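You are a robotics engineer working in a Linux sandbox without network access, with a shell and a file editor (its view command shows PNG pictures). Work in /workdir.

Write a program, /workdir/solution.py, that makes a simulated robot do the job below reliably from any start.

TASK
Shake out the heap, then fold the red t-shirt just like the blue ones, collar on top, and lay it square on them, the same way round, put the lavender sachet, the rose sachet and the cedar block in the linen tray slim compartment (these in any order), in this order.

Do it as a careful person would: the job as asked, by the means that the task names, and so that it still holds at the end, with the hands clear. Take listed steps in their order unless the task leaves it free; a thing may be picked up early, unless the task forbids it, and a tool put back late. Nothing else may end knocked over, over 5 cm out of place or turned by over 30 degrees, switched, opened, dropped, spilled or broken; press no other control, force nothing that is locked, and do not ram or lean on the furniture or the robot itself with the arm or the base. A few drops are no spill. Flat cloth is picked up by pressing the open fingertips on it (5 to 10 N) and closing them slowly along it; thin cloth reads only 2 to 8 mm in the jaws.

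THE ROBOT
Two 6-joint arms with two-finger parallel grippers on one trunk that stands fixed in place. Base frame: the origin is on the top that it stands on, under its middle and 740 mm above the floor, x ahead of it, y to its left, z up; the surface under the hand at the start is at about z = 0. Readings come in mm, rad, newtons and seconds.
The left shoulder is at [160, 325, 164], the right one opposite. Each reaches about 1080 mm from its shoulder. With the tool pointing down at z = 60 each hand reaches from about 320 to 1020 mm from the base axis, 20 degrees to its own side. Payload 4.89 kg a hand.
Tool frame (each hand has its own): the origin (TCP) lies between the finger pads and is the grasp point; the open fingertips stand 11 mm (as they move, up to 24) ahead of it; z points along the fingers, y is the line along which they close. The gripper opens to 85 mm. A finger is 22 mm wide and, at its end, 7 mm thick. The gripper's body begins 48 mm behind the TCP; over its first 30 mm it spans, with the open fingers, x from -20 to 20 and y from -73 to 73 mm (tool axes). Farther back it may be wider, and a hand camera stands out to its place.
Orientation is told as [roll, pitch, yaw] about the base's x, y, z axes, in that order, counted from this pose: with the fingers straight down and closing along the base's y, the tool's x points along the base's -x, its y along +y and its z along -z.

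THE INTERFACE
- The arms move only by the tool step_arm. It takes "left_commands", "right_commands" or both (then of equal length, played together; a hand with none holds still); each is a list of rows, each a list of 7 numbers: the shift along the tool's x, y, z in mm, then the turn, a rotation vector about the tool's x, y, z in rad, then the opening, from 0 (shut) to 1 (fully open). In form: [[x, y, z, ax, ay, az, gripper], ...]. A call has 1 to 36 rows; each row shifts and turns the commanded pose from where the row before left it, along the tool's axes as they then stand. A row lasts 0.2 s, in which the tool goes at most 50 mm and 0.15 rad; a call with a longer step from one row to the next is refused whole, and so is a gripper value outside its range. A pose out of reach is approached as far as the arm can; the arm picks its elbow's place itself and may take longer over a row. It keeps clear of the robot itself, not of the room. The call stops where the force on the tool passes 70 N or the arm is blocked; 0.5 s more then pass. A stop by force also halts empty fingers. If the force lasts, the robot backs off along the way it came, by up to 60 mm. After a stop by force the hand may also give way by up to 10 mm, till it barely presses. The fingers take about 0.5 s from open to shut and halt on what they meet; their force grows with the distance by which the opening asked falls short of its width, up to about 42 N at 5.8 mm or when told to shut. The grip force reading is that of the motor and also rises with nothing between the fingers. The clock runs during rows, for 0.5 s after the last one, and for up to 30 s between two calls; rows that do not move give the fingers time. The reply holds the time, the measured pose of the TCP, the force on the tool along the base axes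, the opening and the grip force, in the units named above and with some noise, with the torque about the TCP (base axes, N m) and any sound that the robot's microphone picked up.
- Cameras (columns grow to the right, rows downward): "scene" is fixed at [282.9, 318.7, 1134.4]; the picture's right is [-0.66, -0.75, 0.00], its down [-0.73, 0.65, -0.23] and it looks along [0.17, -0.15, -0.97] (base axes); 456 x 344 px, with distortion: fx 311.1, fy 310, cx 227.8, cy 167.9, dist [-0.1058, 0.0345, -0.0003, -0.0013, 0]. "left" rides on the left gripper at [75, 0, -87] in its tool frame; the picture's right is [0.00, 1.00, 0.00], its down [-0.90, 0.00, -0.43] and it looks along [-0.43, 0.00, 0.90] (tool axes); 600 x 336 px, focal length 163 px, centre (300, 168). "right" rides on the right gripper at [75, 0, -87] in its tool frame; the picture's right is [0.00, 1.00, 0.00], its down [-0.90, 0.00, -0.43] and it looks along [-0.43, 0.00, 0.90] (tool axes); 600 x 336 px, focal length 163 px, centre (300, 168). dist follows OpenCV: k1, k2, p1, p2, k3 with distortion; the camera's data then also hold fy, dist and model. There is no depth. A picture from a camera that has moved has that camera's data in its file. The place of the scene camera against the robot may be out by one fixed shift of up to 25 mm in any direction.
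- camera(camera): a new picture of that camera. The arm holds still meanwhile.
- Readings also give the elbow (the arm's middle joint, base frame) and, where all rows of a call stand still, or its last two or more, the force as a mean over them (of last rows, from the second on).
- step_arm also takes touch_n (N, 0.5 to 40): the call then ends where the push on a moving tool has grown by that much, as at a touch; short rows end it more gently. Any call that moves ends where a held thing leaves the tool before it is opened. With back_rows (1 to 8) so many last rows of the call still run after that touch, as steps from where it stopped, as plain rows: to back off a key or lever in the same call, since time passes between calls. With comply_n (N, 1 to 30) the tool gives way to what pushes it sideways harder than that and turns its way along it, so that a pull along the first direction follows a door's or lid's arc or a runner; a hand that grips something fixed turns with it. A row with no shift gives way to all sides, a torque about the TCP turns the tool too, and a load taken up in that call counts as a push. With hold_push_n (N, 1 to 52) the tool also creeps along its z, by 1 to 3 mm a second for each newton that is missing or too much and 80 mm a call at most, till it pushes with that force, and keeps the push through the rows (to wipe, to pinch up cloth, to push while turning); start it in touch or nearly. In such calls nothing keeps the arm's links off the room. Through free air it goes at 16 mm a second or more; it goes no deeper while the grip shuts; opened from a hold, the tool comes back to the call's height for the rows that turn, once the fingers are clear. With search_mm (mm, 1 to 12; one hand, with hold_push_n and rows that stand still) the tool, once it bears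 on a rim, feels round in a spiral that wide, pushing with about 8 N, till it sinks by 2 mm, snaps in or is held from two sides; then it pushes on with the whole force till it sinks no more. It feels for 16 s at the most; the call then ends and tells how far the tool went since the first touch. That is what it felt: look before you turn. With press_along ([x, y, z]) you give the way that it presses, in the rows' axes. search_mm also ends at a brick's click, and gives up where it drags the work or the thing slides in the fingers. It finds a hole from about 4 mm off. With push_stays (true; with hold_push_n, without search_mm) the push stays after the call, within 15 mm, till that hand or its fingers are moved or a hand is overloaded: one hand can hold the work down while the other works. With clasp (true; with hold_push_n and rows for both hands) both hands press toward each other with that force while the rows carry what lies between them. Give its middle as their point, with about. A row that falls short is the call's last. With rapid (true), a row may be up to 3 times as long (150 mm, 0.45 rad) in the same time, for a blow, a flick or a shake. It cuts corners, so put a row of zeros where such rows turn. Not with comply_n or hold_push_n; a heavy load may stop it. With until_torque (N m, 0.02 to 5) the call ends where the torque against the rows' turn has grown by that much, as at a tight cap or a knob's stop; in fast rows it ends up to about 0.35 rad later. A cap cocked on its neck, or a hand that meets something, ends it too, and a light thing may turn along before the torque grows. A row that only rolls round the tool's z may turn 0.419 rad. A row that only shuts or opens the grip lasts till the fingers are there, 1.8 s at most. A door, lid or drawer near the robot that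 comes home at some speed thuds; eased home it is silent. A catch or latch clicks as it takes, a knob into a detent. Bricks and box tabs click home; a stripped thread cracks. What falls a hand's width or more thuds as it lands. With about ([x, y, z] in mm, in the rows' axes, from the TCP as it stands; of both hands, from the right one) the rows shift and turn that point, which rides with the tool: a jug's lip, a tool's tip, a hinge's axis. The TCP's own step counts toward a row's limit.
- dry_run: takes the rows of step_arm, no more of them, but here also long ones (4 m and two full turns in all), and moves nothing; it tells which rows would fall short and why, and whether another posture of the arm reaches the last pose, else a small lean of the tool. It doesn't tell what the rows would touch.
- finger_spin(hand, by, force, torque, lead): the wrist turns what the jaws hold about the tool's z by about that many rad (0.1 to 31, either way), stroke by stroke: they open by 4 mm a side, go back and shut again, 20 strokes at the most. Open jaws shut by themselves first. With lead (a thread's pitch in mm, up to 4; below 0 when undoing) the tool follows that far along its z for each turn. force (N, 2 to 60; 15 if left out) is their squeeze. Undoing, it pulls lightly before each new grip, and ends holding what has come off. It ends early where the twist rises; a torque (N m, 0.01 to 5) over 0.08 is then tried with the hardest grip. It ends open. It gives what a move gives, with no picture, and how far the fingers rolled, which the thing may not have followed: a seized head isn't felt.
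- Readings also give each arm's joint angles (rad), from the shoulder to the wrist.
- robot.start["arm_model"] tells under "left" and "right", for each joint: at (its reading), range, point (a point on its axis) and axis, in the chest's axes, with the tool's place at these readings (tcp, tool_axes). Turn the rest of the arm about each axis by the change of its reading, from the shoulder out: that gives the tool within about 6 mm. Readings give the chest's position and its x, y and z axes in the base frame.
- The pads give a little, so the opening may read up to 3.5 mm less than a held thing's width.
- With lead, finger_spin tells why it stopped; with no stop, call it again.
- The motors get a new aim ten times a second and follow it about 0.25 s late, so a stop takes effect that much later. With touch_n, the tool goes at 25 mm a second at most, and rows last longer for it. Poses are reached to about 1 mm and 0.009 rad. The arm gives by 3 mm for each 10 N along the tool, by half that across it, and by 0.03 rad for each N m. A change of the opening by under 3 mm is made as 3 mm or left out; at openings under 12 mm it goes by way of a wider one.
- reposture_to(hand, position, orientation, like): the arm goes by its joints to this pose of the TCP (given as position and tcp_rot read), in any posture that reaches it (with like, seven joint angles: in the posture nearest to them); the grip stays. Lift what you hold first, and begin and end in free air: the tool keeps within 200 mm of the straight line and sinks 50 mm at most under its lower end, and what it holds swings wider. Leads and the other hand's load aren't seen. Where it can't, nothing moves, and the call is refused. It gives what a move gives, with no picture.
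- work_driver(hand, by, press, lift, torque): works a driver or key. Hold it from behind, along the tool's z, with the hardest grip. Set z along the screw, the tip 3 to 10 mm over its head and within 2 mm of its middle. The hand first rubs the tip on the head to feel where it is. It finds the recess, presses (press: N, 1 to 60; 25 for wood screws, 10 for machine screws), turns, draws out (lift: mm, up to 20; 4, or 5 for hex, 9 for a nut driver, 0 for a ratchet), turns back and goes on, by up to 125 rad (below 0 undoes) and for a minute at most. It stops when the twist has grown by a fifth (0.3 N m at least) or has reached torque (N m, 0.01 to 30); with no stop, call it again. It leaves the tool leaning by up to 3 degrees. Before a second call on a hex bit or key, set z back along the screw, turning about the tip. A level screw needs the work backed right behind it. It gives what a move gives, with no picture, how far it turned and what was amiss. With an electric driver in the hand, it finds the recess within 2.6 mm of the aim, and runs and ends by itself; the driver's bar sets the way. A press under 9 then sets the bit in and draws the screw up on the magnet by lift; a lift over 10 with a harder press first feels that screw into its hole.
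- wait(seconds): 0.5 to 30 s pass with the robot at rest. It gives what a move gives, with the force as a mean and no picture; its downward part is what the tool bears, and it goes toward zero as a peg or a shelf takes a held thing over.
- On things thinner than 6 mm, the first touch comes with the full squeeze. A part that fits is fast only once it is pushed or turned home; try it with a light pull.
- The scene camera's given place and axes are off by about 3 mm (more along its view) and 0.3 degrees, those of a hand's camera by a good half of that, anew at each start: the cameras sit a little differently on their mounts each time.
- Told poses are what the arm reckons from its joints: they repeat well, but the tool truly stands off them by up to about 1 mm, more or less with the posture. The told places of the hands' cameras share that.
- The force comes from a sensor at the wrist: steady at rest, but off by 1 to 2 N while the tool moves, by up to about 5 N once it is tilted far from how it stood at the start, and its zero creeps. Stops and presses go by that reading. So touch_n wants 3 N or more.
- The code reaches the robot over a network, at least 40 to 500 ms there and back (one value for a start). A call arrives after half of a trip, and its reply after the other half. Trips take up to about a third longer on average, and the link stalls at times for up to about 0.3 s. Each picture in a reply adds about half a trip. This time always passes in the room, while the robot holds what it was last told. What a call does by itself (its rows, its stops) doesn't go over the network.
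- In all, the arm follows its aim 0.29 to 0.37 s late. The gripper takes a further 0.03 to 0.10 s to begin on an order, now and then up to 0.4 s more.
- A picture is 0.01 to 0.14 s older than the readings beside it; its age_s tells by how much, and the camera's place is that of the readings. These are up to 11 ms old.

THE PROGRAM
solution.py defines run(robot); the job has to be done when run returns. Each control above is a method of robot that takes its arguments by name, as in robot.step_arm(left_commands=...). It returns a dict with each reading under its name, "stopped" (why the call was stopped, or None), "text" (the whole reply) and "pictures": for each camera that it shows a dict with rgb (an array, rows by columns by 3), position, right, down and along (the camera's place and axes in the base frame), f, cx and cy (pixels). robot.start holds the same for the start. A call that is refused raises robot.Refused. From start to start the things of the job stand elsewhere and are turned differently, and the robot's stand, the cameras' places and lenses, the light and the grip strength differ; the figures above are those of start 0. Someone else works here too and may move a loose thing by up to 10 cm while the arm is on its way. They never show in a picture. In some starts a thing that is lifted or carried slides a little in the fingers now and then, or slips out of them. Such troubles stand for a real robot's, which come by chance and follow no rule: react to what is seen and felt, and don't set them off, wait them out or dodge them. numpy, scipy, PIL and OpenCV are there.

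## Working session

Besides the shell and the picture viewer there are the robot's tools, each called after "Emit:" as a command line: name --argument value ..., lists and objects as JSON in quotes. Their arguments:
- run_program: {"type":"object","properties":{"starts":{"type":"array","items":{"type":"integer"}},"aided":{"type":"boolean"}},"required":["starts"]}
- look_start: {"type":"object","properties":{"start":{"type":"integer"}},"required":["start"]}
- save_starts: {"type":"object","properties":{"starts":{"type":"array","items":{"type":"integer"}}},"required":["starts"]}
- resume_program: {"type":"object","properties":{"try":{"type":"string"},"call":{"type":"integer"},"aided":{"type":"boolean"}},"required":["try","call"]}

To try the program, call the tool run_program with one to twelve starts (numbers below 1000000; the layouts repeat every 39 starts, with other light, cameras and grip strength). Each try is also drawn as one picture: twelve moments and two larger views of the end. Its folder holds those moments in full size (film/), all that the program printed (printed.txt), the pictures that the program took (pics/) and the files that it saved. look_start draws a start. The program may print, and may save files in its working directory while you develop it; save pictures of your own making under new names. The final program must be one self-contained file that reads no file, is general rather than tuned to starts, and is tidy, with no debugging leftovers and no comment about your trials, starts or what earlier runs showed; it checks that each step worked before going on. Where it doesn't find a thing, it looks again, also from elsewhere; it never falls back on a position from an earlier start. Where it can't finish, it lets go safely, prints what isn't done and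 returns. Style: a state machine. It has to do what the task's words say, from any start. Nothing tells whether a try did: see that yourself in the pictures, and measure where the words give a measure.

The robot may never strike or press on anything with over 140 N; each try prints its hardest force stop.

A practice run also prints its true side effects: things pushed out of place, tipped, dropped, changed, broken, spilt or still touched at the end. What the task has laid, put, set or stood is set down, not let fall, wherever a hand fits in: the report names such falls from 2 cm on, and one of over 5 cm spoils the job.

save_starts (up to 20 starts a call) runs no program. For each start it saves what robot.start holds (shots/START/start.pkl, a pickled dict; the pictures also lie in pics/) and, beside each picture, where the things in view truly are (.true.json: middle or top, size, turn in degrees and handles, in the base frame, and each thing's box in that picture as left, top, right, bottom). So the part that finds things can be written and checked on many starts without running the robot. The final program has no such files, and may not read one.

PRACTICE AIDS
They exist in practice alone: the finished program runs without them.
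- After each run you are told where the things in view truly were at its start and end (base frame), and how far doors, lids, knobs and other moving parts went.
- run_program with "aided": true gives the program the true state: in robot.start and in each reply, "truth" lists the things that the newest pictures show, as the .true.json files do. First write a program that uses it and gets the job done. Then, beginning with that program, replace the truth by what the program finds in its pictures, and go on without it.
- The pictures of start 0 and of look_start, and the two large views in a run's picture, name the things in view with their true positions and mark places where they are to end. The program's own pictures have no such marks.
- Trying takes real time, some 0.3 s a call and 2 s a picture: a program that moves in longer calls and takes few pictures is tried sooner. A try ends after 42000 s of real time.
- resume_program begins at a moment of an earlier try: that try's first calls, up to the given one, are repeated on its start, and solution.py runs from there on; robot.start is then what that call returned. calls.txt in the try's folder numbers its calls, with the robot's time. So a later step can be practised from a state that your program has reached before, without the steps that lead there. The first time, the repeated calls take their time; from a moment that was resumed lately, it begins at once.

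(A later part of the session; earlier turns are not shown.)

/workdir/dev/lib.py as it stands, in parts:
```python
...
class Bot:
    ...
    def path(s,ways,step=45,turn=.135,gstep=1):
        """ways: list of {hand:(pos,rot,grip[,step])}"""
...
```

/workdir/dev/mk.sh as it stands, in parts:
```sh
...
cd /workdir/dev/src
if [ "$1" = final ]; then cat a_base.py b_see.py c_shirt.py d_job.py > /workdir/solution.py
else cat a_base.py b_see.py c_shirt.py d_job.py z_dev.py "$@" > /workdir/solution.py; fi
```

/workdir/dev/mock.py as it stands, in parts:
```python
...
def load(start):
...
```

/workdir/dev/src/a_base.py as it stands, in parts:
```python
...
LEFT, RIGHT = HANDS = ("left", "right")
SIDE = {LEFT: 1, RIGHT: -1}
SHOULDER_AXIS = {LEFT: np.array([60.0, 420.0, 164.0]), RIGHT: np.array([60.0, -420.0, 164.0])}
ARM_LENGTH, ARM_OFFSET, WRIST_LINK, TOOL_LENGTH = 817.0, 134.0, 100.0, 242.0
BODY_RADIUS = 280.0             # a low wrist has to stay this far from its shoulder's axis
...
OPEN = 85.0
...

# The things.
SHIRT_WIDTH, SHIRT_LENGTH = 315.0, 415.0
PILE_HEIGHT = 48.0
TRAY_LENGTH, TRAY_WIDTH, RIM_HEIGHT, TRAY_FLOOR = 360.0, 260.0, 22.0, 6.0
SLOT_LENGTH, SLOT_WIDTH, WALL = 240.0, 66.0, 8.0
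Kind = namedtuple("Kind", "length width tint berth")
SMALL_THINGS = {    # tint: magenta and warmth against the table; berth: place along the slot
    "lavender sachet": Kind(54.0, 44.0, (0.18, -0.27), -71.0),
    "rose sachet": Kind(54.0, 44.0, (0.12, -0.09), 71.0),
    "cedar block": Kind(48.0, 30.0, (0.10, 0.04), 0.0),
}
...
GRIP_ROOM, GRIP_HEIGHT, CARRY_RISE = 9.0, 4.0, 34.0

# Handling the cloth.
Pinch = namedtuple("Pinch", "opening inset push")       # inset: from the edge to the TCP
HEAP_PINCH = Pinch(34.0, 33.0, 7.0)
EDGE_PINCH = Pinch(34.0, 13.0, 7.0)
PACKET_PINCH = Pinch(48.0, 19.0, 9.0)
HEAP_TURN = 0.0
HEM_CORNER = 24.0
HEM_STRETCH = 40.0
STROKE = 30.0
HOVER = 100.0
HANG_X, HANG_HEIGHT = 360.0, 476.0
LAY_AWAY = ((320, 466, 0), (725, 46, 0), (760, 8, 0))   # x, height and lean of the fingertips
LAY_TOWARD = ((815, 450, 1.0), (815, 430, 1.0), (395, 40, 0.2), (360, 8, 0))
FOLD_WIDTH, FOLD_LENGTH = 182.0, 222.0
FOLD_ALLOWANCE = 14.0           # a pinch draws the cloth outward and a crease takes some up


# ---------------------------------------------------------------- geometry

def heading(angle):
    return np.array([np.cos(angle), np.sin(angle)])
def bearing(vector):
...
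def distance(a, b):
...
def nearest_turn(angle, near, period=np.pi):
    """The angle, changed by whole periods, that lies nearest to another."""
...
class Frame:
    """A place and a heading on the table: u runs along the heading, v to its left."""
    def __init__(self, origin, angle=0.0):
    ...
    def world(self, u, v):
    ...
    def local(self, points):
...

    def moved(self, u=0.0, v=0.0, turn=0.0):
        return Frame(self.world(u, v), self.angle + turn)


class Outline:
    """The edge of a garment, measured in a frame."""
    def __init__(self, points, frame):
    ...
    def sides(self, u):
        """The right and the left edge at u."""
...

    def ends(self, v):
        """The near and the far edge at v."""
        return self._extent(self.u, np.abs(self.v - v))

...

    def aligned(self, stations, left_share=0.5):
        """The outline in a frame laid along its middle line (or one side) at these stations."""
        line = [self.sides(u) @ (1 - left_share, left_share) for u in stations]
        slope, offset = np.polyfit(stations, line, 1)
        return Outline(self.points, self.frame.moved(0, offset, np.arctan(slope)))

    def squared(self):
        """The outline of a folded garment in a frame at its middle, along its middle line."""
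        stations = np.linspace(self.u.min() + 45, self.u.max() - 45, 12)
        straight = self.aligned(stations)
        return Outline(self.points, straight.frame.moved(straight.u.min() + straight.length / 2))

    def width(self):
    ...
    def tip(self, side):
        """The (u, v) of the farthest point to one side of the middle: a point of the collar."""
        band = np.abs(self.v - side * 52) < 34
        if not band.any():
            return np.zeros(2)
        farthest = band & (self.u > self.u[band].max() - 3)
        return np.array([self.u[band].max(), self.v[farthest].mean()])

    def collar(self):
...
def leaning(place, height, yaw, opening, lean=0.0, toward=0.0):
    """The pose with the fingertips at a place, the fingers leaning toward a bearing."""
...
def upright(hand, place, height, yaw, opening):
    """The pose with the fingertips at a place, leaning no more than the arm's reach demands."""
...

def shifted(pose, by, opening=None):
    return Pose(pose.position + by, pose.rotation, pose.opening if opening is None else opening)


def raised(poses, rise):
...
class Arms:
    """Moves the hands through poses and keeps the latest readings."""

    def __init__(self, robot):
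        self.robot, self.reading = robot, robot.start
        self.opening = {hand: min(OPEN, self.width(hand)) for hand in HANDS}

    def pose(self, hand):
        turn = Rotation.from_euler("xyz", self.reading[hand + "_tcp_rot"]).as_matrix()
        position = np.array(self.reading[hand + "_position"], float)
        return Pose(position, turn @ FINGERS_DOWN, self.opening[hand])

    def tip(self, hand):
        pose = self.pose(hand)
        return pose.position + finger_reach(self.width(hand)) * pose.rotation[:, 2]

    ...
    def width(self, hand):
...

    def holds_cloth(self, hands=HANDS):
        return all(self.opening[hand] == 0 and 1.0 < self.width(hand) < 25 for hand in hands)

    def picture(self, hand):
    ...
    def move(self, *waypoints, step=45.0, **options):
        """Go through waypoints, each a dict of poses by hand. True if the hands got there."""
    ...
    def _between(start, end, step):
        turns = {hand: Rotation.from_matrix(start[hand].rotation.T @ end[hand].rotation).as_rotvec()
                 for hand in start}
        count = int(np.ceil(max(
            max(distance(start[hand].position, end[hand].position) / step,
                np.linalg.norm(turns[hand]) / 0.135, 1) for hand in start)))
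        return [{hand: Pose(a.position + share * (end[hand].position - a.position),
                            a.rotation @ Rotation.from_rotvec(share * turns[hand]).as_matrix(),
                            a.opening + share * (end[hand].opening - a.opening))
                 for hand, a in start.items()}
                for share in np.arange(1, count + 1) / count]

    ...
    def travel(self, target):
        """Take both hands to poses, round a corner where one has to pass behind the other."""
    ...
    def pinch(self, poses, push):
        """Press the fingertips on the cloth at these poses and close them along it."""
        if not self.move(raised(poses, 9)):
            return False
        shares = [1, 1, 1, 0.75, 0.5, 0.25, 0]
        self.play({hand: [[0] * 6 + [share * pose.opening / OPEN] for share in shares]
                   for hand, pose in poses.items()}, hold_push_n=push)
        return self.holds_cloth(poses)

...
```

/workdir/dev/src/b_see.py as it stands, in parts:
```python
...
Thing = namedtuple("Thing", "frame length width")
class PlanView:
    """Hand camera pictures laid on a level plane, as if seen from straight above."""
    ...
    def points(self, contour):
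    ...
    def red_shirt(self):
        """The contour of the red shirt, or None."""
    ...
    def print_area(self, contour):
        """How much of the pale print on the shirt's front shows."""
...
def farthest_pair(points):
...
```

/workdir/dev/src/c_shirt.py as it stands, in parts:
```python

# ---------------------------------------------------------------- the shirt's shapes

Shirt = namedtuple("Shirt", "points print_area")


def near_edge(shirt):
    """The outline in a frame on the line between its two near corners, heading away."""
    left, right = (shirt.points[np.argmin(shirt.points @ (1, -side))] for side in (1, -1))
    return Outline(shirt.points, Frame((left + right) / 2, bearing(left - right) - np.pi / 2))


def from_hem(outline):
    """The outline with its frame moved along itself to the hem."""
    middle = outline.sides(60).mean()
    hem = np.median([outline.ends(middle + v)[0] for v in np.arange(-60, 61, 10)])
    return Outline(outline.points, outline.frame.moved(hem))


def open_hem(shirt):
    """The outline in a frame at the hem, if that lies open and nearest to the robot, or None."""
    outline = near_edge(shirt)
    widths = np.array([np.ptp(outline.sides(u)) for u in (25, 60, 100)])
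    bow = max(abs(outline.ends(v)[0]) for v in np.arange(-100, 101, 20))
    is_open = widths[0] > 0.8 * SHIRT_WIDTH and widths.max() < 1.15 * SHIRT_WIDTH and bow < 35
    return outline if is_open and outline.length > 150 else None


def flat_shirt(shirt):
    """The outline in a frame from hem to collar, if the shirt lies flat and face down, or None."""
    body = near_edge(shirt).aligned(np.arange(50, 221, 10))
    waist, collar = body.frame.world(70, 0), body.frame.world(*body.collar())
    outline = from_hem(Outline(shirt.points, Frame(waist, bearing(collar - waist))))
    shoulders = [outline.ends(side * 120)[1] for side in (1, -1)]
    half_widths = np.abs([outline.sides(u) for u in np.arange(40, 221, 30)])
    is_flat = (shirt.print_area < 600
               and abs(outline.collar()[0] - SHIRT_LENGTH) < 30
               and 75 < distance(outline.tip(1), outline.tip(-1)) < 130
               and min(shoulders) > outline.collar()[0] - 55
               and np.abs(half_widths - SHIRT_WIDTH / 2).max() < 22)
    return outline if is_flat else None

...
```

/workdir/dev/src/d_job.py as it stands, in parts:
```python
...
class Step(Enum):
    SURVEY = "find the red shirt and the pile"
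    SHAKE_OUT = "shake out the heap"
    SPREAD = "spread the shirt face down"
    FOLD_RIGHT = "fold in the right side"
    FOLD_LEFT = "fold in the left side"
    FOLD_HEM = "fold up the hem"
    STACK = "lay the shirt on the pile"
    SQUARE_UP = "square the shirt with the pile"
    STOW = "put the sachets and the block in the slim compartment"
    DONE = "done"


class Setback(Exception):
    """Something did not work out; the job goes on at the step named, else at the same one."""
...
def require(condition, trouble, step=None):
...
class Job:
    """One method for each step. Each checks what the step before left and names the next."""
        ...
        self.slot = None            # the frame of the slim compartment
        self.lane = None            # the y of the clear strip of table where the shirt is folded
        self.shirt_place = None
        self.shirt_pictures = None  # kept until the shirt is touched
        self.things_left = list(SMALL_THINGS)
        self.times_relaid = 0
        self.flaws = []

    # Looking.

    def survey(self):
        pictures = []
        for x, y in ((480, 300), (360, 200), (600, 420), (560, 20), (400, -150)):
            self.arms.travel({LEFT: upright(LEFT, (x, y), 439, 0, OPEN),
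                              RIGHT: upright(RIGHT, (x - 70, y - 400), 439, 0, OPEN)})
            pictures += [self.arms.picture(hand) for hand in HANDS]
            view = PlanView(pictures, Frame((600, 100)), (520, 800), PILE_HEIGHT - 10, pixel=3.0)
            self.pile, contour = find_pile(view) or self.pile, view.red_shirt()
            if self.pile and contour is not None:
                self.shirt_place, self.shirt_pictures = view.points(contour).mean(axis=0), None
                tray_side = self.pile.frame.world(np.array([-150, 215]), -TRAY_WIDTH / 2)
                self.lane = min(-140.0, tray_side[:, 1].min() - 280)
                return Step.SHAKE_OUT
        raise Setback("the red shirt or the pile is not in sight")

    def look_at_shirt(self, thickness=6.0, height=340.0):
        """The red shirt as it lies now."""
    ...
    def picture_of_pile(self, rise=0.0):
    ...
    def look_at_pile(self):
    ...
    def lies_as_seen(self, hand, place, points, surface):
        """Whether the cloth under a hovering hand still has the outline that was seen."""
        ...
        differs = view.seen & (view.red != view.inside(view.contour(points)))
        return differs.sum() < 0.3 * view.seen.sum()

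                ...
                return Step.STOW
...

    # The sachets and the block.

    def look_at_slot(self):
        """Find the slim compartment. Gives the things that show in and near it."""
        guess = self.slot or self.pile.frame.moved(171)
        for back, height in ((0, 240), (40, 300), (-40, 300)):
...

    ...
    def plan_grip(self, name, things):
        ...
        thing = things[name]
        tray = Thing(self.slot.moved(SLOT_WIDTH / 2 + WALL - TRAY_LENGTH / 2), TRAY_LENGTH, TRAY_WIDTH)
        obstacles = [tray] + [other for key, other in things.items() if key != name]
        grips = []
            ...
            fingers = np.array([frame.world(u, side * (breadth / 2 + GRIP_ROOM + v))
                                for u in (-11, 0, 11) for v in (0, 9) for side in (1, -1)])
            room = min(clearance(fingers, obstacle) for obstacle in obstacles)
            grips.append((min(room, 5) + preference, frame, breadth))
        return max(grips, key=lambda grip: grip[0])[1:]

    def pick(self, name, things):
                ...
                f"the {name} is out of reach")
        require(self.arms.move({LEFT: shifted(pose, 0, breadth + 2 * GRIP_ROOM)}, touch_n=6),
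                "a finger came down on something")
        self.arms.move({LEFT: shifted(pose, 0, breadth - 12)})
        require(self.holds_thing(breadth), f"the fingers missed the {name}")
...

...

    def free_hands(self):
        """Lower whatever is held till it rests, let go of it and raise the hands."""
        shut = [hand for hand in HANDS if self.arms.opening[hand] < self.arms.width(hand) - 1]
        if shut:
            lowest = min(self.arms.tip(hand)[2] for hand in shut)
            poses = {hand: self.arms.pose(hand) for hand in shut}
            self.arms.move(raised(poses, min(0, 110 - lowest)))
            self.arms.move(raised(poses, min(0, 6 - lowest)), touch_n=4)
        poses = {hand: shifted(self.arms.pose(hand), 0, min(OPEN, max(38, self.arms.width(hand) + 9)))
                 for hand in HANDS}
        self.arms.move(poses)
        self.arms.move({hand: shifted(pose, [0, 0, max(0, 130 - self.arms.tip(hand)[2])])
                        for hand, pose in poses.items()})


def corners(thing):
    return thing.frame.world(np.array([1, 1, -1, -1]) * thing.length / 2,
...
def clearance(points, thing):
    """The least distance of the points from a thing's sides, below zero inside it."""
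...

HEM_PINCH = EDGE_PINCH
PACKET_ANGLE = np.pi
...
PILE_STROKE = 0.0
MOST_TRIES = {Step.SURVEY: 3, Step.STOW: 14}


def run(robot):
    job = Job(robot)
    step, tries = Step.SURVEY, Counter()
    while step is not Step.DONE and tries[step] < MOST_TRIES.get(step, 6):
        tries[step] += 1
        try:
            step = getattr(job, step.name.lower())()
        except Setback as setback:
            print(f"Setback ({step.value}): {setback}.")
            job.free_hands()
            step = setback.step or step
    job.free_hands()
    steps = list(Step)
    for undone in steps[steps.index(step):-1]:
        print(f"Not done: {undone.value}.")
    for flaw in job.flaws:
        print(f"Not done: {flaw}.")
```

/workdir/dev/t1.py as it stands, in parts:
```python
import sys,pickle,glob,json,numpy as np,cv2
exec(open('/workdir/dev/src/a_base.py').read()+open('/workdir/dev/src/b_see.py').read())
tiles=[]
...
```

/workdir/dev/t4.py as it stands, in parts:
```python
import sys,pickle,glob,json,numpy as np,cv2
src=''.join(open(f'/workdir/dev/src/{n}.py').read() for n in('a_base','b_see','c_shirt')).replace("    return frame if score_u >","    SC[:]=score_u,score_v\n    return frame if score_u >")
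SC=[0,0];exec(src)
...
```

View /workdir/dev/v.png

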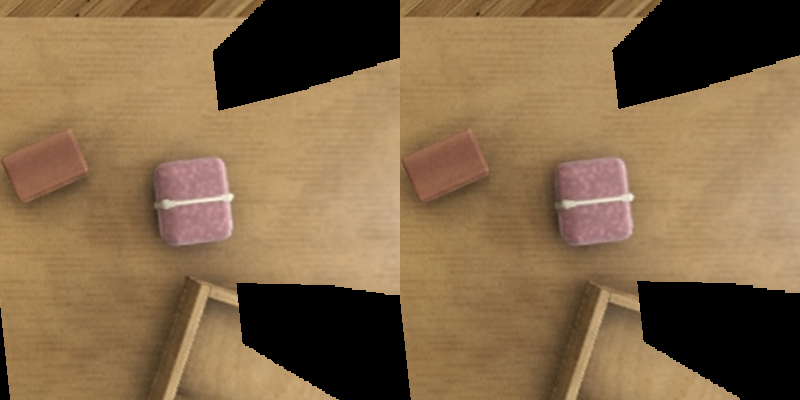

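```bash
cd /workdir; python3 - <<'E'
import pickle,numpy as np
S=pickle.load(open('shots/0/start.pkl','rb'))
for h in ('left','right'):
    m=S['arm_model'][h]
    print(h,{k:(v if k!='joints' else '') for k,v in m.items()} if isinstance(m,dict) else '')
    for j in (m['joints'] if isinstance(m,dict) and 'joints' in m else m): print('  ',j)
E
cat dev/mock.py; grep -h "joint angles" runs/011_start83/calls.txt | head -3; head -c 600 runs/011_start83/calls.txt
```

```text
left {'at': [-0.81472, -0.16982, 0.0, 1.88077, 1.71042, 1.5708, -0.81315], 'range': [[-2.96706, 2.96706], [-1.65806, 1.95477], [0.0, 0.0], [0.03491, 2.86234], [-1.15192, 4.76475], [-2.96706, 2.96706], [-3.05433, 3.05433]], 'point': [[60.0, 420.0, 0.0], [160.4, 325.3, 0.0], [160.4, 325.3, 0.0], [15.8, 362.9, 418.9], [282.1, 645.3, 364.2], [374.5, 558.2, 364.2], [443.1, 630.9, 264.1]], 'axis': [[0.0, 0.0, -1.0], [-0.7275, 0.6861, 0.0], [0.0, 0.0, 0.0], [-0.7275, 0.6861, 0.0], [0.7275, -0.6861, 0.0], [0.6861, 0.7275, -0.0005], [0.0004, 0.0003, 1.0]], 'slides': [False, False, False, False, False, False, False], 'tcp': [443.0, 630.8, 122.1], 'tool_axes': [[-1.0, -0.0016, 0.0004], [-0.0016, 1.0, -0.0003], [-0.0004, -0.0003, -1.0]]}
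   at
   range
   point
   axis
   slides
   tcp
   tool_axes
right {'at': [0.63478, 0.03665, 0.0, 1.4769, 1.51337, 1.57062, 0.63582], 'range': [[-2.96706, 2.96706], [-1.65806, 1.95477], [0.0, 0.0], [0.03491, 2.86234], [-1.15192, 4.76475], [-2.96706, 2.96706], [-3.05433, 3.05433]], 'point': [[60.0, -420.0, 0.0], [-21.8, -308.9, 0.0], [-21.8, -308.9, 0.0], [68.4, -405.1, 424.7], [383.5, -173.0, 447.1], [308.2, -70.8, 447.1], [388.7, -11.5, 347.1]], 'axis': [[0.0, 0.0, 1.0], [-0.593, 0.8052, 0.0], [0.0, 0.0, 0.0], [-0.593, 0.8052, 0.0], [0.593, -0.8052, 0.0], [-0.8052, -0.593, 0.0002], [-0.0003, 0.0, -1.0]], 'slides': [False, False, False, False, False, False, False], 'tcp': [388.7, -11.5, 205.1], 'tool_axes': [[-1.0, 0.0011, 0.0003], [0.0011, 1.0, 0.0], [-0.0003, 0.0, -1.0]]}
   at
   range
   point
   axis
   slides
   tcp
   tool_axes
import sys,os,pickle,json,numpy as np,cv2,tempfile
from scipy.spatial.transform import Rotation as Rot
DOWN=np.diag([-1.,1.,-1.])
class Mock:
    class Refused(Exception): pass
    def __init__(s,start,scene):
        s.start=pickle.load(open(f'/workdir/shots/{start}/start.pkl','rb')); s.scene=scene
        s.T=json.load(open(f'/workdir/shots/{start}/pics/000_scene.true.json'))['things']; s.start['truth']=s.T
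        s.p={h:np.array(s.start[h+'_position']) for h in('left','right')}; s.R={h:DOWN.copy() for h in s.p}; s.g={h:1 for h in s.p}; s.t=0; s.ncam=0; s.trace=[]
    def reply(s,**k):
        d=dict(stopped=None,text='',time=s.t,pictures={},truth=s.scene(s)[1],**k)
        for h in s.p: d.update({h+'_position':s.p[h].tolist(),h+'_tcp_rot':Rot.from_matrix(s.R[h]@DOWN).as_euler('xyz').tolist(),h+'_force':[0,0,0],h+'_grip_width':max(3,s.g[h]*85),h+'_grasp_force':0})
        return d
    def step_arm(s,left_commands=None,right_commands=None,rapid=False,touch_n=None,**k):
        if left_commands and right_commands: assert len(left_commands)==len(right_commands)
        for h,rows in(('left',left_commands),('right',right_commands)):
            if not rows: continue
            assert 1<=len(rows)<=36; json.dumps(rows)
            for r in rows:
                assert np.linalg.norm(r[:3])<=(150 if rapid else 50) and np.linalg.norm(r[3:6])<=(.45 if rapid else .15) and 0<=r[6]<=1,r
                if touch_n and s.p['left'][1]-s.p['right'][1]>420: break
                s.p[h]=s.p[h]+s.R[h]@r[:3]; s.R[h]=s.R[h]@Rot.from_rotvec(r[3:6]).as_matrix(); s.g[h]=r[6]; s.trace.append((h,s.p[h],s.R[h],s.t))
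        s.t+=.8+.2*len(left_commands or right_commands); return s.reply()
    def wait(s,seconds): s.t+=seconds; return s.reply()
    def camera(s,camera):
        if camera=='scene': return dict(s.reply(),pictures=s.start['pictures'])
        s.ncam+=1; R=s.R[camera]; pos=s.p[camera]+R@[75,0,-87]; r,d,a=R@[0,1,0],R@[-.903,0,-.4298],R@[-.4298,0,.903]
        im=np.full((336,600,3),(190,140,80),'u1')
        for poly,z,col in s.scene(s)[0]:
            q=np.c_[poly,np.full(len(poly),z)]-pos; uv=np.c_[q@r/(q@a)*163+299.5,q@d/(q@a)*163+167.5]
            if (q@a).min()>10: cv2.fillPoly(im,[np.round(uv*16).astype('i4')],col,shift=4)
        return dict(s.reply(),pictures={camera:dict(rgb=im,position=pos,right=r,down=d,along=a,f=163.,cx=300.,cy=168.)})
def load(start):
    d=f'/tmp/mock_start{start}'; os.makedirs(d,exist_ok=True); os.chdir(d); G={}; exec(open('/workdir/solution.py').read(),G); return G
1 2.0 s step_arm
2 2.1 s camera
3 2.4 s camera
4 5.7 s step_arm
5 5.9 s camera
6 6.1 s camera
7 10.3 s step_arm
8 10.5 s camera
9 10.7 s camera
10 12.2 s step_arm
11 19.9 s step_arm
12 23.5 s step_arm
13 29.0 s step_arm
14 30.8 s step_arm
15 33.4 s step_arm
16 37.9 s step_arm
17 39.3 s step_arm
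18 40.7 s step_arm
19 43.9 s step_arm
20 44.1 s camera
21 44.3 s camera
22 48.6 s step_arm
23 50.5 s step_arm
24 55.2 s step_arm
25 56.4 s step_arm
26 57.8 s step_arm
27 59.0 s step_arm
28 60.0 s step_arm
```

```bash
cd /workdir; cp -r dev/src dev/src_r3; grep -h differs runs/011_*/log.txt | awk '{print $2}' | sort -n | tail -8 | tr '\n' ' '; python3 - <<'E'
import re
p='dev/src/a_base.py'; s=open(p).read()
a=s.index('# The things.'); b=s.index('Kind = namedtuple')
s=s[:a]+'''# The things.
SHIRT_WIDTH, SHIRT_LENGTH, COLLAR_WIDTH = 318.0, 420.0, 102.0
PILE_HEIGHT = 48.0
PILE_FRINGE = np.array([9.0, 3.0, 3.0, 3.0])    # its rounded edges reach this far past its outline
TRAY_LENGTH, TRAY_WIDTH, RIM_HEIGHT, TRAY_FLOOR = 360.0, 260.0, 22.0, 6.0
SLOT_LENGTH, SLOT_WIDTH, WALL = 240.0, 66.0, 8.0
PILE_TO_SLOT = 171.0
'''+s[b:]
a=s.index('# Handling the cloth.'); b=s.index('# ---------------------------------------------------------------- geometry')
s=s[:a]+'''# Handling the cloth.
Pinch = namedtuple("Pinch", "opening inset push")       # inset: from the edge to the TCP
TIP_PINCH = Pinch(30.0, 9.0, 7.0)
EDGE_PINCH = Pinch(34.0, 13.0, 7.0)
PACKET_PINCH = Pinch(48.0, 19.0, 9.0)
HOVER = 100.0
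STROKE = 45.0                   # the opened fingers stroke this far to flatten the pinched pleat
LANE_START, LANE_HALF_WIDTH = 360.0, 280.0
HANG = ((0, 476, 0),)           # courses: place along the lane, height and lean of the fingertips
SHAKE = tuple((swing, 476, 0) for swing in (0, 60, -40, 60, -40))
LAY_AWAY = ((-40, 466, 0), (365, 46, 0), (400, 8, 0))
LAY_TOWARD = ((455, 450, 1.0), (455, 430, 1.0), (35, 40, 0.2), (0, 8, 0))
LAY_ACROSS = ((-30, 440, 0), (0, 250, 0), (170, 46, 0), (205, 8, 0))
FOLD_WIDTH, FOLD_LENGTH = 182.0, 212.0
FOLD_ALLOWANCE = 14.0           # a pinch draws the cloth outward and a crease takes some up
FOLD_SPRING = 13.0              # a pinched fold springs out this far when it is let go
SLEEVE_BIAS = 0.4               # how much a sleeve is taken toward the shoulder


'''+s[b:]
s=s.replace('''    def ends(self, v):''','''    def reach(self, side, stations):
        """How far the left (1) or the right (-1) edge is from the middle at these stations."""
        return np.array([(side * self.sides(u)).max() for u in stations])

    def ends(self, v):''')
s=s.replace('''        band = np.abs(self.v - side * 52) < 34''','''        band = np.abs(self.v - side * COLLAR_WIDTH / 2) < 34''')
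s=s.replace('''    def aligned(self, stations, left_share=0.5):''','''    def moved(self, u=0.0, v=0.0, turn=0.0):
        return Outline(self.points, self.frame.moved(u, v, turn))

    def aligned(self, stations, left_share=0.5):''')
s=s.replace("return Outline(self.points, self.frame.moved(0, offset, np.arctan(slope)))","return self.moved(0, offset, np.arctan(slope))")
s=s.replace("return Outline(self.points, straight.frame.moved(straight.u.min() + straight.length / 2))","return straight.moved(straight.u.min() + straight.length / 2)")
s=s.replace('''def shifted(pose''','''def turn_between(start, end):
    """The rotation vector from one orientation to another, by the way that the wrist can turn."""
    turn = Rotation.from_matrix(start.T @ end).as_rotvec()
    halfway = start @ Rotation.from_rotvec(turn / 2).as_matrix()
    angle = np.linalg.norm(turn)
    return turn * (1 - 2 * np.pi / angle) if angle > 1.5 and halfway[0, 0] > 0.7 else turn


def shifted(pose''',1)
s=s.replace('''        turns = {hand: Rotation.from_matrix(start[hand].rotation.T @ end[hand].rotation).as_rotvec()
                 for hand in start}
''','''        turns = {hand: turn_between(start[hand].rotation, end[hand].rotation) for hand in start}
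''')
s=s.replace('''    def holds_cloth(self, hands=HANDS):
        return all(self.opening[hand] == 0 and 1.0 < self.width(hand) < 25 for hand in hands)
''','''    def pinching(self):
        return [hand for hand in HANDS if self.opening[hand] == 0]

    def holds_cloth(self):
        return self.pinching() and all(1 < self.width(hand) < 25 for hand in self.pinching())

    def holds_anything(self, hand):
        return self.width(hand) > 1 and self.reading[hand + "_grasp_force"] > 1.5
''')
a=s.index('        return self.holds_cloth(poses)')
s=s[:a]+'''        return self.holds_cloth()

    def abreast(self, frame, course, span=None):
        """Waypoints along a frame with the hands side by side, their grips turned with them."""
        line = (self.tip(LEFT) - self.tip(RIGHT))[:2]
        turn = frame.angle + np.pi / 2 - bearing(line)
        span = span or np.linalg.norm(line)
        return [{hand: leaning(frame.world(u, side * span / 2), height, self.yaw(hand) + turn,
                               self.opening[hand], lean, frame.angle)
                 for hand, side in SIDE.items()} for u, height, lean in course]

    def displaced(self, by, opening):
        """The poses of the pinching hands with the fingertips moved by so much."""
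        tips = {hand: self.tip(hand) + by for hand in self.pinching()}
        return {hand: upright(hand, tip[:2], tip[2], self.yaw(hand), opening)
                for hand, tip in tips.items()}

    def let_go(self, stroke=(0.0, 0.0)):
        """Open low over the cloth, stroke along it and rise."""
        return self.move(*[self.displaced(np.append(np.multiply(stroke, share), rise), 38.0)
                           for share, rise in ((0, 3), (0, 5), (0.5, 5), (1, 6), (1, 80))])
'''
open(p,'w').write(s)

open('dev/src/c_shirt.py','w').write('''

# ---------------------------------------------------------------- the shirt's shapes

Shirt = namedtuple("Shirt", "points print_area")
WAIST = np.arange(50, 221, 10)                  # stations from the hem, below the sleeves
BODY = np.r_[30:231:20, 370, 375, 380]          # and those at the shoulders


def corners_to_shake(shirt, keep):
    """Two corners to take the shirt by, the left hand's first, as frames heading into it.

    A heap or a rope is taken by its ends, a wider shape by one end (0 or 1) and a third corner.
    """
    def left_first(places):
        return sorted(places, key=lambda place: 0.3 * place[0] - place[1])

    ends = left_first(farthest_pair(shirt.points))
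    offsets = np.abs(Frame(ends[0], bearing(ends[1] - ends[0])).local(shirt.points)[1])
    pair, middle = ends, np.mean(ends, axis=0)
    if offsets.max() > 150:
        third = shirt.points[offsets.argmax()]
        pair, middle = left_first([ends[keep], third]), np.mean([*ends, third], axis=0)
    return [Frame(corner, bearing(middle - corner)) for corner in pair]


def rear_edge(shirt, angle=0.0):
    """The outline in a frame that heads near an angle from between the two corners behind."""
    u, v = Frame((0, 0), angle).local(shirt.points)
    left, right = (shirt.points[np.argmin(u - side * v)] for side in (1, -1))
    return Outline(shirt.points, Frame((left + right) / 2, bearing(left - right) - np.pi / 2))


def from_hem(outline):
    """The outline with its frame moved along itself to the hem."""
    return outline.moved(np.median([outline.ends(v)[0] for v in np.arange(-60, 61, 10)]))


def toward_collar(body, collar):
    """The outline in a frame from the hem through the middle of the waist and a (u, v)."""
    return from_hem(body.moved(70, 0, bearing(collar - (70, 0))))


def open_hem(shirt):
    """The outline in a frame that heads inward from the hem, if that lies open, or None."""
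    for angle in np.radians((0, 45, -45, 90, -90, 135, -135, 180)):
        outline = rear_edge(shirt, angle)
        widths = np.array([np.ptp(outline.sides(u)) for u in (25, 60, 100)]) / SHIRT_WIDTH
        bow = max(abs(outline.ends(v)[0]) for v in np.arange(-100, 101, 20))
        if 0.85 < widths.min() and widths.max() < 1.13 and bow < 35 and outline.length > 150:
            return outline
    return None


def flat_shirt(shirt):
    """The outline in a frame from hem to collar, if the shirt lies flat, or None."""
    body = rear_edge(shirt).aligned(WAIST)
    outline = toward_collar(body, body.collar())
    shoulders = [outline.ends(side * 120)[1] for side in (1, -1)]
    half_widths = np.array([outline.reach(side, WAIST) for side in (1, -1)])
    is_flat = (abs(outline.collar()[0] - SHIRT_LENGTH) < 30
               and abs(distance(outline.tip(1), outline.tip(-1)) - COLLAR_WIDTH) < 28
               and min(shoulders) > outline.collar()[0] - 60
               and np.abs(half_widths - SHIRT_WIDTH / 2).max() < 22)
    return outline if is_flat else None


def is_folded_in(outline, side):
    return (outline.length > SHIRT_LENGTH - 40
            and -30 < np.percentile(outline.reach(side, BODY), 20) - FOLD_WIDTH / 2 < 45)


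def half_folded(shirt):
    """The outline in a frame from hem to collar, if the right side is folded in, or None."""
    body = rear_edge(shirt).aligned(WAIST, left_share=1).moved(v=-SHIRT_WIDTH / 2)
    outline = toward_collar(body, body.tip(1) - (0, COLLAR_WIDTH / 2))
    is_spread = np.abs(outline.reach(1, WAIST) - SHIRT_WIDTH / 2).max() < 22
    return outline if is_spread and is_folded_in(outline, -1) else None


def folded_strip(shirt):
    """The outline in a frame from hem to collar, if both sides are folded in, or None."""
    outline = from_hem(rear_edge(shirt).aligned(BODY, left_share=0).moved(v=FOLD_WIDTH / 2))
    is_straight = np.abs(outline.reach(-1, BODY) - FOLD_WIDTH / 2).max() < 22
    return outline if is_straight and is_folded_in(outline, 1) else None


def stray_part(outline, side):
    """The tip of what sticks out past a side fold, as a frame heading inward, and by how much."""
    crease = np.clip(np.median(outline.reach(side, BODY)), FOLD_WIDTH / 2, FOLD_WIDTH / 2 + 12)
    return side_grip(outline, side, 0), (side * outline.v).max() - crease


def side_grip(outline, side, bias):
    """The frame, heading inward, where the outline reaches most to one side and, by bias, ahead."""
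    reach = side * outline.v + bias * outline.u
    place = outline.points[reach > reach.max() - 2].mean(axis=0)
    return Frame(place, outline.frame.angle - side * np.pi / 2)


def folded_packet(shirt, angle):
    """The outline in a frame at its middle, heading near an angle, if it is folded up, or None."""
    outline = Outline(shirt.points, Frame(shirt.points.mean(axis=0), angle)).squared()
    is_packet = -25 < outline.length - FOLD_LENGTH < 45 and abs(outline.width() - FOLD_WIDTH) < 30
    return outline if is_packet else None


def overhang(outline, pile):
    """How far the collar end, the fold and the sides stand out beyond those of the pile."""
    u, v = pile.frame.local(outline.points)
    return (np.array([-u.min(), u.max(), -v.min(), v.max()])
            - np.repeat([pile.length, pile.width()], 2) / 2 - PILE_FRINGE)
''')

p='dev/src/d_job.py'; s=open(p).read()
s=s.replace('''    SPREAD = "spread the shirt face down"
''','''    TURN_FACE_DOWN = "turn the shirt face down"
    SPREAD = "spread the shirt"
''')
a=s.index('    def __init__(self, robot):'); b=s.index('    # Looking.')
s=s[:a]+'''    def __init__(self, robot):
        self.arms = Arms(robot)
        self.pile = None            # the outline of the blue shirts
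        self.slot = None            # the frame of the slim compartment
        self.lane = None            # the frame of the clear strip of table where the shirt is folded
        self.shirt_place = None
        self.shirt_pictures = None  # kept until the shirt is touched
        self.things_left = list(SMALL_THINGS)
        self.count = Counter()      # how often each step was tried and each remedy used
        self.flaws = []

'''+s[b:]
s=s.replace('''                self.lane = min(-140.0, tray_side[:, 1].min() - 280)
''','''                self.lane = Frame((LANE_START, min(-140, tray_side[:, 1].min() - LANE_HALF_WIDTH)))
''')
s=s.replace("differs.sum() < 0.3 * view.seen.sum()","differs.sum() < 0.22 * view.seen.sum()")
a=s.index('    # Handling the cloth.'); b=s.index('    # The sachets and the block.')
s=s[:a]+'''    def ground(self, place):
        """The height to expect under cloth at a place."""
        tray = tray_round(self.pile.frame.moved(PILE_TO_SLOT))
        return PILE_HEIGHT if clearance(place, tray) < 20 else 0.0

    # Handling the cloth.

    def take(self, points, grips, pinch, turn=0.0, thickness=0.0):
        """Pinch the shirt, seen with this outline, for a carry that turns the hands by so much.

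        The grips are frames on its edge that head inward. After a miss it is taken deeper.
        """
        deeper = 6 * (self.count["misses"] % 3)
        places = {hand: grip.world(pinch.inset + deeper, 0) for hand, grip in grips.items()}
        lean, toward = lean_clear_of_body(places)

        def pose(hand, rise):
            across = toward if lean else grips[hand].angle - np.pi / 2
            yaw = nearest_turn(across + turn / 2, -0.6 * SIDE[hand]) - turn / 2
            aim = places[hand], self.ground(places[hand]) + thickness + rise, yaw, pinch.opening + deeper
            return leaning(*aim, lean, toward) if lean else upright(hand, *aim)

        self.shirt_pictures = None
        require(self.arms.travel({hand: pose(hand, HOVER) if hand in grips
                                  else shifted(self.arms.pose(hand), [0, 200 * side, 0])
                                  for hand, side in SIDE.items()}),
                "the hands did not get above the shirt")
        require(all(self.lies_as_seen(hand, place, points, self.ground(place) + thickness)
                    for hand, place in places.items()), "the shirt has been moved")
        caught = self.arms.pinch({hand: pose(hand, 0) for hand in grips}, pinch.push)
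        self.count["misses"] = 0 if caught else self.count["misses"] + 1
        require(caught, "the pinch did not catch the cloth")

    def take_end(self, outline, end, spacing, pinch, thickness):
        """Pinch the near (0) or the far (1) end of an outline with the hands side by side."""
        offsets = {hand: side * spacing / 2 * np.sign(outline.frame.along[0])
                   for hand, side in SIDE.items()}
        self.take(outline.points, {hand: outline.frame.moved(outline.ends(v)[end], v, end * np.pi)
                                   for hand, v in offsets.items()}, pinch, thickness=thickness)

    def carry(self, *waypoints, **options):
        arrived = self.arms.move(*waypoints, **options)
        require(self.arms.holds_cloth(), "the shirt slipped out of the fingers")
        require(arrived, "the hands were stopped on their way")

    def lift_and_shake(self, points, left, right, pinch, stretch, turn=0.0):
        """Take the shirt at two grips, hang it over the lane, draw it taut and shake it."""
        turn += nearest_turn(np.pi / 2 - bearing(left.origin - right.origin), 0, 2 * np.pi)
        self.take(points, {LEFT: left, RIGHT: right}, pinch, turn)
        self.shirt_place = self.lane.world(210, 0)
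        self.carry(self.arms.displaced([0, 0, 130], 0), *self.arms.abreast(self.lane, HANG))
        widest = min(distance(left.origin, right.origin) + stretch, 2 * LANE_HALF_WIDTH)
        self.arms.move(*self.arms.abreast(self.lane, HANG, widest), touch_n=3)
        require(self.arms.holds_cloth(), "the shirt slipped out of the fingers")
        span = distance(self.arms.tip(LEFT), self.arms.tip(RIGHT)) - 15
        self.carry(*self.arms.abreast(self.lane, SHAKE, span), step=145, rapid=True)

    def lift_by_hem(self, turn=0.0):
        hem = open_hem(self.look_at_shirt())
        require(hem, "the hem does not lie open", Step.SHAKE_OUT)
        right, left = (hem.frame.moved(hem.ends(v)[0] + 2, v) for v in hem.sides(20) + (24, -24))
        if hem.frame.along[0] < -0.5:
            left, right = right, left
        self.lift_and_shake(hem.points, left, right, EDGE_PINCH, 40, turn)

    def lay(self, frame, course):
        self.carry(*self.arms.abreast(frame, course))
        self.arms.let_go(STROKE * np.sign(course[-1][0] - course[0][0]) * frame.along)

    def turn_over(self, axis, rest):
        """Swing the pinched edge over a line, the u axis of a frame, and let go at a height."""
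        starts = {hand: axis.local(self.arms.tip(hand)[:2]) for hand in self.arms.pinching()}
        radius = max((v for _, v in starts.values()), key=abs)
        arc = [{hand: upright(hand, axis.world(u, v * np.cos(angle)),
                              6 + 0.8 * abs(v) * np.sin(angle) + (rest - 6) * angle / np.pi,
                              self.arms.yaw(hand), 0)
                for hand, (u, v) in starts.items()}
               for angle in np.linspace(0, np.pi, int(6 + abs(radius) / 22))[1:]]
        require(self.arms.move(*arc) or self.arms.move(*arc[len(arc) // 2:]),
                "the hands were stopped on their way")
        self.arms.let_go(-np.sign(radius) * STROKE * axis.across)

    def fold_side(self, outline, side):
        """Fold one side in, held at the hem and at the sleeve."""
        hem = outline.frame.moved(38, side * outline.reach(side, [38])[0], -side * np.pi / 2)
        self.take(outline.points, {LEFT: hem, RIGHT: side_grip(outline, side, SLEEVE_BIAS)}, EDGE_PINCH)
        self.turn_over(outline.frame.moved(v=side * (FOLD_WIDTH / 2 + FOLD_ALLOWANCE)), rest=14)

    def tuck_in(self, outline, side):
        """Fold in what sticks out past a side fold. False if that is not called for."""
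        grip, excess = stray_part(outline, side)
        if excess < 11 or self.count["tucks"] >= 4:
            return False
        self.count["tucks"] += 1
        pinch = EDGE_PINCH if excess > 35 else TIP_PINCH
        self.take(outline.points, {LEFT if side > 0 else RIGHT: grip}, pinch)
        self.turn_over(grip.moved(max(excess - FOLD_ALLOWANCE, 30), turn=np.pi / 2), rest=16)
        return True

    def lay_on_pile(self, packet):
        """Lift the packet, heading from collar to fold, by the fold and lay it on face up."""
        self.take_end(packet, 1, 130, PACKET_PINCH, thickness=12)
        hanging = packet.length - PACKET_PINCH.inset
        rise = PILE_HEIGHT + hanging + 32 - self.arms.tip(LEFT)[2]
        self.carry(self.arms.displaced(np.append(-0.7 * hanging * packet.frame.along, rise), 0))
        frame = self.pile.frame.moved(packet.length / 2 - PACKET_PINCH.inset - FOLD_SPRING)
        course = ((-hanging, hanging + 32), (-hanging, hanging + 30), (-hanging, hanging + 2),
                  (-15, 33), (0, 13))
        poses = [{hand: upright(hand, frame.world(u, side * 65), PILE_HEIGHT + height,
                                frame.angle - side * np.pi / 2, 0) for hand, side in SIDE.items()}
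                 for u, height in course]
        self.carry(poses[0])
        self.shirt_place = self.pile.frame.origin
        self.carry(*poses[1:], step=30)
        self.arms.let_go()

    # The steps with the shirt.

    def shake_out(self):
        shirt = self.look_at_shirt(height=320)
        left, right = corners_to_shake(shirt, self.count[Step.SHAKE_OUT] % 2)
        self.lift_and_shake(shirt.points, left, right, TIP_PINCH, 2 * LANE_HALF_WIDTH)
        self.lay(self.lane, LAY_AWAY)
        return Step.SPREAD

    def turn_face_down(self):
        self.lift_by_hem(np.pi / 2)
        self.lay(self.lane.moved(110, turn=np.pi / 2), LAY_ACROSS)
        return Step.SPREAD

    def spread(self):
        self.lift_by_hem()
        self.lay(self.lane, LAY_TOWARD)
        self.count["spreads"] += 1
        return Step.FOLD_RIGHT

    def fold_right(self):
        shirt = self.look_at_shirt()
        outline = flat_shirt(shirt)
        require(outline, "the shirt does not lie flat",
                Step.SPREAD if self.count["spreads"] % 2 else Step.SHAKE_OUT)
        require(shirt.print_area < 600, "the shirt lies face up", Step.TURN_FACE_DOWN)
        self.fold_side(outline, -1)
        return Step.FOLD_LEFT

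    def fold_left(self):
        outline = half_folded(self.look_at_shirt())
        require(outline, "the right side is not folded in", Step.FOLD_RIGHT)
        if self.tuck_in(outline, -1):
            return Step.FOLD_LEFT
        self.fold_side(outline, 1)
        return Step.FOLD_HEM

    def fold_hem(self):
        strip = folded_strip(self.look_at_shirt(thickness=8))
        require(strip, "the sides are not folded in", Step.FOLD_LEFT)
        if self.tuck_in(strip, 1) or self.tuck_in(strip, -1):
            return Step.FOLD_HEM
        strip = strip.aligned(BODY)
        self.take_end(strip, 0, 136, EDGE_PINCH, thickness=5)
        line = strip.collar()[0] - FOLD_LENGTH - FOLD_ALLOWANCE - 4
        self.turn_over(strip.frame.moved(line, turn=np.pi / 2), rest=28)
        self.shirt_place = strip.frame.world(line + FOLD_LENGTH / 2, 0)
        return Step.STACK

    def stack(self):
        self.look_at_pile()
        packet = folded_packet(self.look_at_shirt(thickness=12, height=240), np.pi)
        require(packet, "the hem is not folded up", Step.FOLD_HEM)
        self.lay_on_pile(packet)
        return Step.SQUARE_UP

    def square_up(self):
        view = PlanView([self.picture_of_pile(20)], self.pile.frame, (300, 260), PILE_HEIGHT + 12)
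        contour = view.red_shirt()
        require(contour is not None, "the red shirt is not on the pile", Step.SURVEY)
        packet = folded_packet(Shirt(view.points(contour), 0), self.pile.frame.angle)
        require(packet, "the red shirt has come unfolded", Step.SHAKE_OUT)
        edges = overhang(packet, self.pile)
        skew = abs(nearest_turn(packet.frame.angle - self.pile.frame.angle, 0))
        is_square = -17 < edges.min() and edges.max() < 11 and skew < np.radians(4.5)
        if not is_square and self.count[Step.SQUARE_UP] < 4:
            self.lay_on_pile(packet)
            return Step.SQUARE_UP
        if edges.min() < -25 or edges.max() > 15:
            self.flaws.append("the red shirt does not lie square on the pile")
        return Step.STOW

'''+s[b:]
s=s.replace("self.pile.frame.moved(171)","self.pile.frame.moved(PILE_TO_SLOT)")
s=s.replace('''        tray = Thing(self.slot.moved(SLOT_WIDTH / 2 + WALL - TRAY_LENGTH / 2), TRAY_LENGTH, TRAY_WIDTH)
        obstacles = [tray] + [other''','''        obstacles = [tray_round(self.slot)] + [other''')
s=s.replace('''for u in (-11, 0, 11) for v in (0, 9) for side in (1, -1)])''','''for u in (-12, -4, 4, 12) for v in (0, 8, 16) for side in (1, -1)])''')
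s=s.replace('''            grips.append((min(room, 5) + preference, frame, breadth))''','''            merit = min(room, 5) + preference - 4 * self.count[name, breadth]
            grips.append((merit, frame, breadth))''')
s=s.replace('''        require(self.arms.move({LEFT: shifted(pose, 0, breadth + 2 * GRIP_ROOM)}, touch_n=6),
                "a finger came down on something")
''','''        if not self.arms.move({LEFT: shifted(pose, 0, breadth + 2 * GRIP_ROOM)}, touch_n=6):
            self.count[name, breadth] += 1
            raise Setback("a finger came down on something")
''')
a=s.index('    def free_hands(self):'); b=s.index('        poses = {hand: shifted(self.arms.pose(hand), 0, min(OPEN')
s=s[:a]+'''    def free_hands(self):
        """Lay down whatever is held, let go of it and raise the hands."""
        holding = [hand for hand in HANDS if self.arms.holds_anything(hand)]
        lowest = min((self.arms.tip(hand)[2] for hand in holding), default=0)
        if lowest > 120 and len(self.arms.pinching()) == 2:
            self.shirt_place = self.lane.world(210, 0)
            span = min(220, distance(self.arms.tip(LEFT), self.arms.tip(RIGHT)))
            self.arms.move(self.arms.displaced([0, 0, max(0, 400 - lowest)], 0),
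                           *self.arms.abreast(self.lane.moved(30), LAY_AWAY, span))
        elif lowest > 15:
            poses = {hand: self.arms.pose(hand) for hand in holding}
            self.arms.move(raised(poses, 6 - lowest), touch_n=4)
'''+s[b:]
a=s.index('def corners(thing):')
s=s[:a]+'''def lean_clear_of_body(places):
    """The lean, and its bearing, that keeps the wrists over these places off the shoulders."""
    inward = min((SHOULDER_AXIS[hand][:2] - place for hand, place in places.items()), key=np.linalg.norm)
    lack = BODY_RADIUS - np.linalg.norm(inward)
    return np.arcsin(np.clip(lack / (TOOL_LENGTH + 23), 0, 0.55)), bearing(inward)


def tray_round(slot):
    return Thing(slot.moved(SLOT_WIDTH / 2 + WALL - TRAY_LENGTH / 2), TRAY_LENGTH, TRAY_WIDTH)


'''+s[a:]
a=s.index('HEM_PINCH = EDGE_PINCH')
s=s[:a]+'''MOST_TRIES = {Step.SURVEY: 3, Step.STOW: 14}


def run(robot):
    job = Job(robot)
    step = Step.SURVEY
    while step is not Step.DONE and job.count[step] < MOST_TRIES.get(step, 10):
        job.count[step] += 1
        try:
            step = getattr(job, step.name.lower())()
        except Setback as setback:
            print(f"Setback ({step.value}): {setback}.")
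            job.free_hands()
            step = setback.step or step
    job.free_hands()
    steps = list(Step)
    for undone in steps[steps.index(step):-1]:
        print(f"Not done: {undone.value}.")
    for flaw in job.flaws:
        print(f"Not done: {flaw}.")
'''
open(p,'w').write(s)
E
```

```text
0.12 0.13 0.13 0.14 0.17 0.20 0.20 0.28 
```

```bash
cd /workdir; for f in runs/011_*/log.txt; do awk -v f=$f '/^==/{s=$2} /differs/{if($2>0.11)print f,s,$2}' $f; done; cat > dev/t5.py <<'E'
import sys,glob,pickle,numpy as np,os,re
G={};exec(''.join(open('/workdir/dev/src/'+f).read() for f in('a_base.py','b_see.py','c_shirt.py')),G);globals().update(G)
def looks(d):
    for v in sorted(glob.glob(d+'/v*.png'),key=lambda f:int(os.path.basename(f)[1:].split('_')[0])):
        n,k=re.match(r'v(\d+)_(.*)\.png',os.path.basename(v)).groups();n=int(n)
        if k=='square_up':continue
        ps=[pickle.load(open(glob.glob(f'{d}/p{i:02d}_*')[0],'rb'))['pic'] for i in(n-1,n)]
        c=np.mean([p['position'][:2] for p in ps],0);view=PlanView(ps,Frame(c),(450,450),6);ct=view.red_shirt()
        yield n,k,Shirt(view.points(ct),view.print_area(ct))
if __name__=='__main__':
  for d in sorted(glob.glob(f'/workdir/runs/{sys.argv[1]}_*')):
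    out=[]
    for n,k,s in looks(d):
        h=open_hem(s);f=flat_shirt(s);hf=half_folded(s);st=folded_strip(s);t=f'{k[:7]}:'
        if h:t+='H%.0f'%np.degrees(h.frame.angle)
        if f:t+='F'
        if hf:t+='R%.1f/c%.0f/x%.0f'%(np.degrees(hf.frame.angle),np.median(hf.reach(-1,BODY)),stray_part(hf,-1)[1])
        if st:t+='S%.1f/x%.0f,%.0f'%(np.degrees(st.frame.angle),stray_part(st,1)[1],stray_part(st,-1)[1])
        if k=='shake_out':
            e=farthest_pair(s.points);t+='o%.0f'%np.abs(Frame(e[0],bearing(e[1]-e[0])).local(s.points)[1]).max()
        if k=='fold_right' and f:t+=str([np.round(f.frame.local(side_grip(f,sd,.4).origin)).astype(int).tolist() for sd in(-1,1)]).replace(' ','')
        out.append(t)
    print(d[-2:],*out)
E
python3 dev/t5.py 011
```

```text
runs/011_start78/log.txt square_up 0.13
runs/011_start78/log.txt square_up 0.13
runs/011_start80/log.txt square_up 0.20
runs/011_start80/log.txt square_up 0.17
runs/011_start81/log.txt square_up 0.28
runs/011_start88/log.txt square_up 0.20
runs/011_start88/log.txt square_up 0.12
runs/011_start89/log.txt square_up 0.14
78 shake_o:o86 spread:H6 fold_ri:H1F[[350,-185],[311,200]] fold_le:R1.3/c94/x3 fold_he:S2.2/x1,2 stack:
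79 shake_o:o91 spread:H2 fold_ri:H-0F[[306,-208],[362,177]] fold_le:R0.3/c100/x34 fold_he:S0.7/x11,34 stack:
80 shake_o:o95 spread:H5 fold_ri:H0F[[355,-179],[352,168]] fold_le:R0.8/c95/x2 fold_he:S1.5/x7,3 stack:
81 shake_o:o89 spread:H-4 fold_ri:H1F[[318,-173],[333,176]] fold_le:R-1.0/c106/x20 fold_he:S0.9/x8,23 stack:
82 shake_o:o87 spread:H6 fold_ri:H-0F[[352,-183],[359,181]] fold_le:R-0.1/c93/x2 fold_he:S0.6/x7,5 fold_he:S1.4/x6,4 stack:
83 shake_o:o94 shake_o:o107
84 shake_o:o93 spread:H2 fold_ri:H1F[[319,-227],[333,184]] fold_le:R2.6/c95/x27 fold_he:S2.6/x11,25 stack:
85 shake_o:o93 spread:H21 spread:
86 shake_o:o94 spread:H4 fold_ri:H0F[[349,-191],[326,190]] fold_le:R0.6/c91/x2 fold_he:S0.6/x1,2 stack:
87 shake_o:o92 spread:H-1 fold_ri:H1F[[331,-183],[359,174]] fold_le:R0.4/c96/x2 fold_he:S0.2/x-0,2 stack:
88 shake_o:o95 spread:H-2 fold_ri:H1F[[347,-173],[347,180]] fold_le:R-0.5/c90/x2 fold_he:S-1.3/x2,3 stack:
89 shake_o:o88 spread:H5 fold_ri:H-2F[[349,-175],[353,178]] fold_le:R-0.2/c82/x-5 fold_he:S0.3/x-1,4 stack:
```

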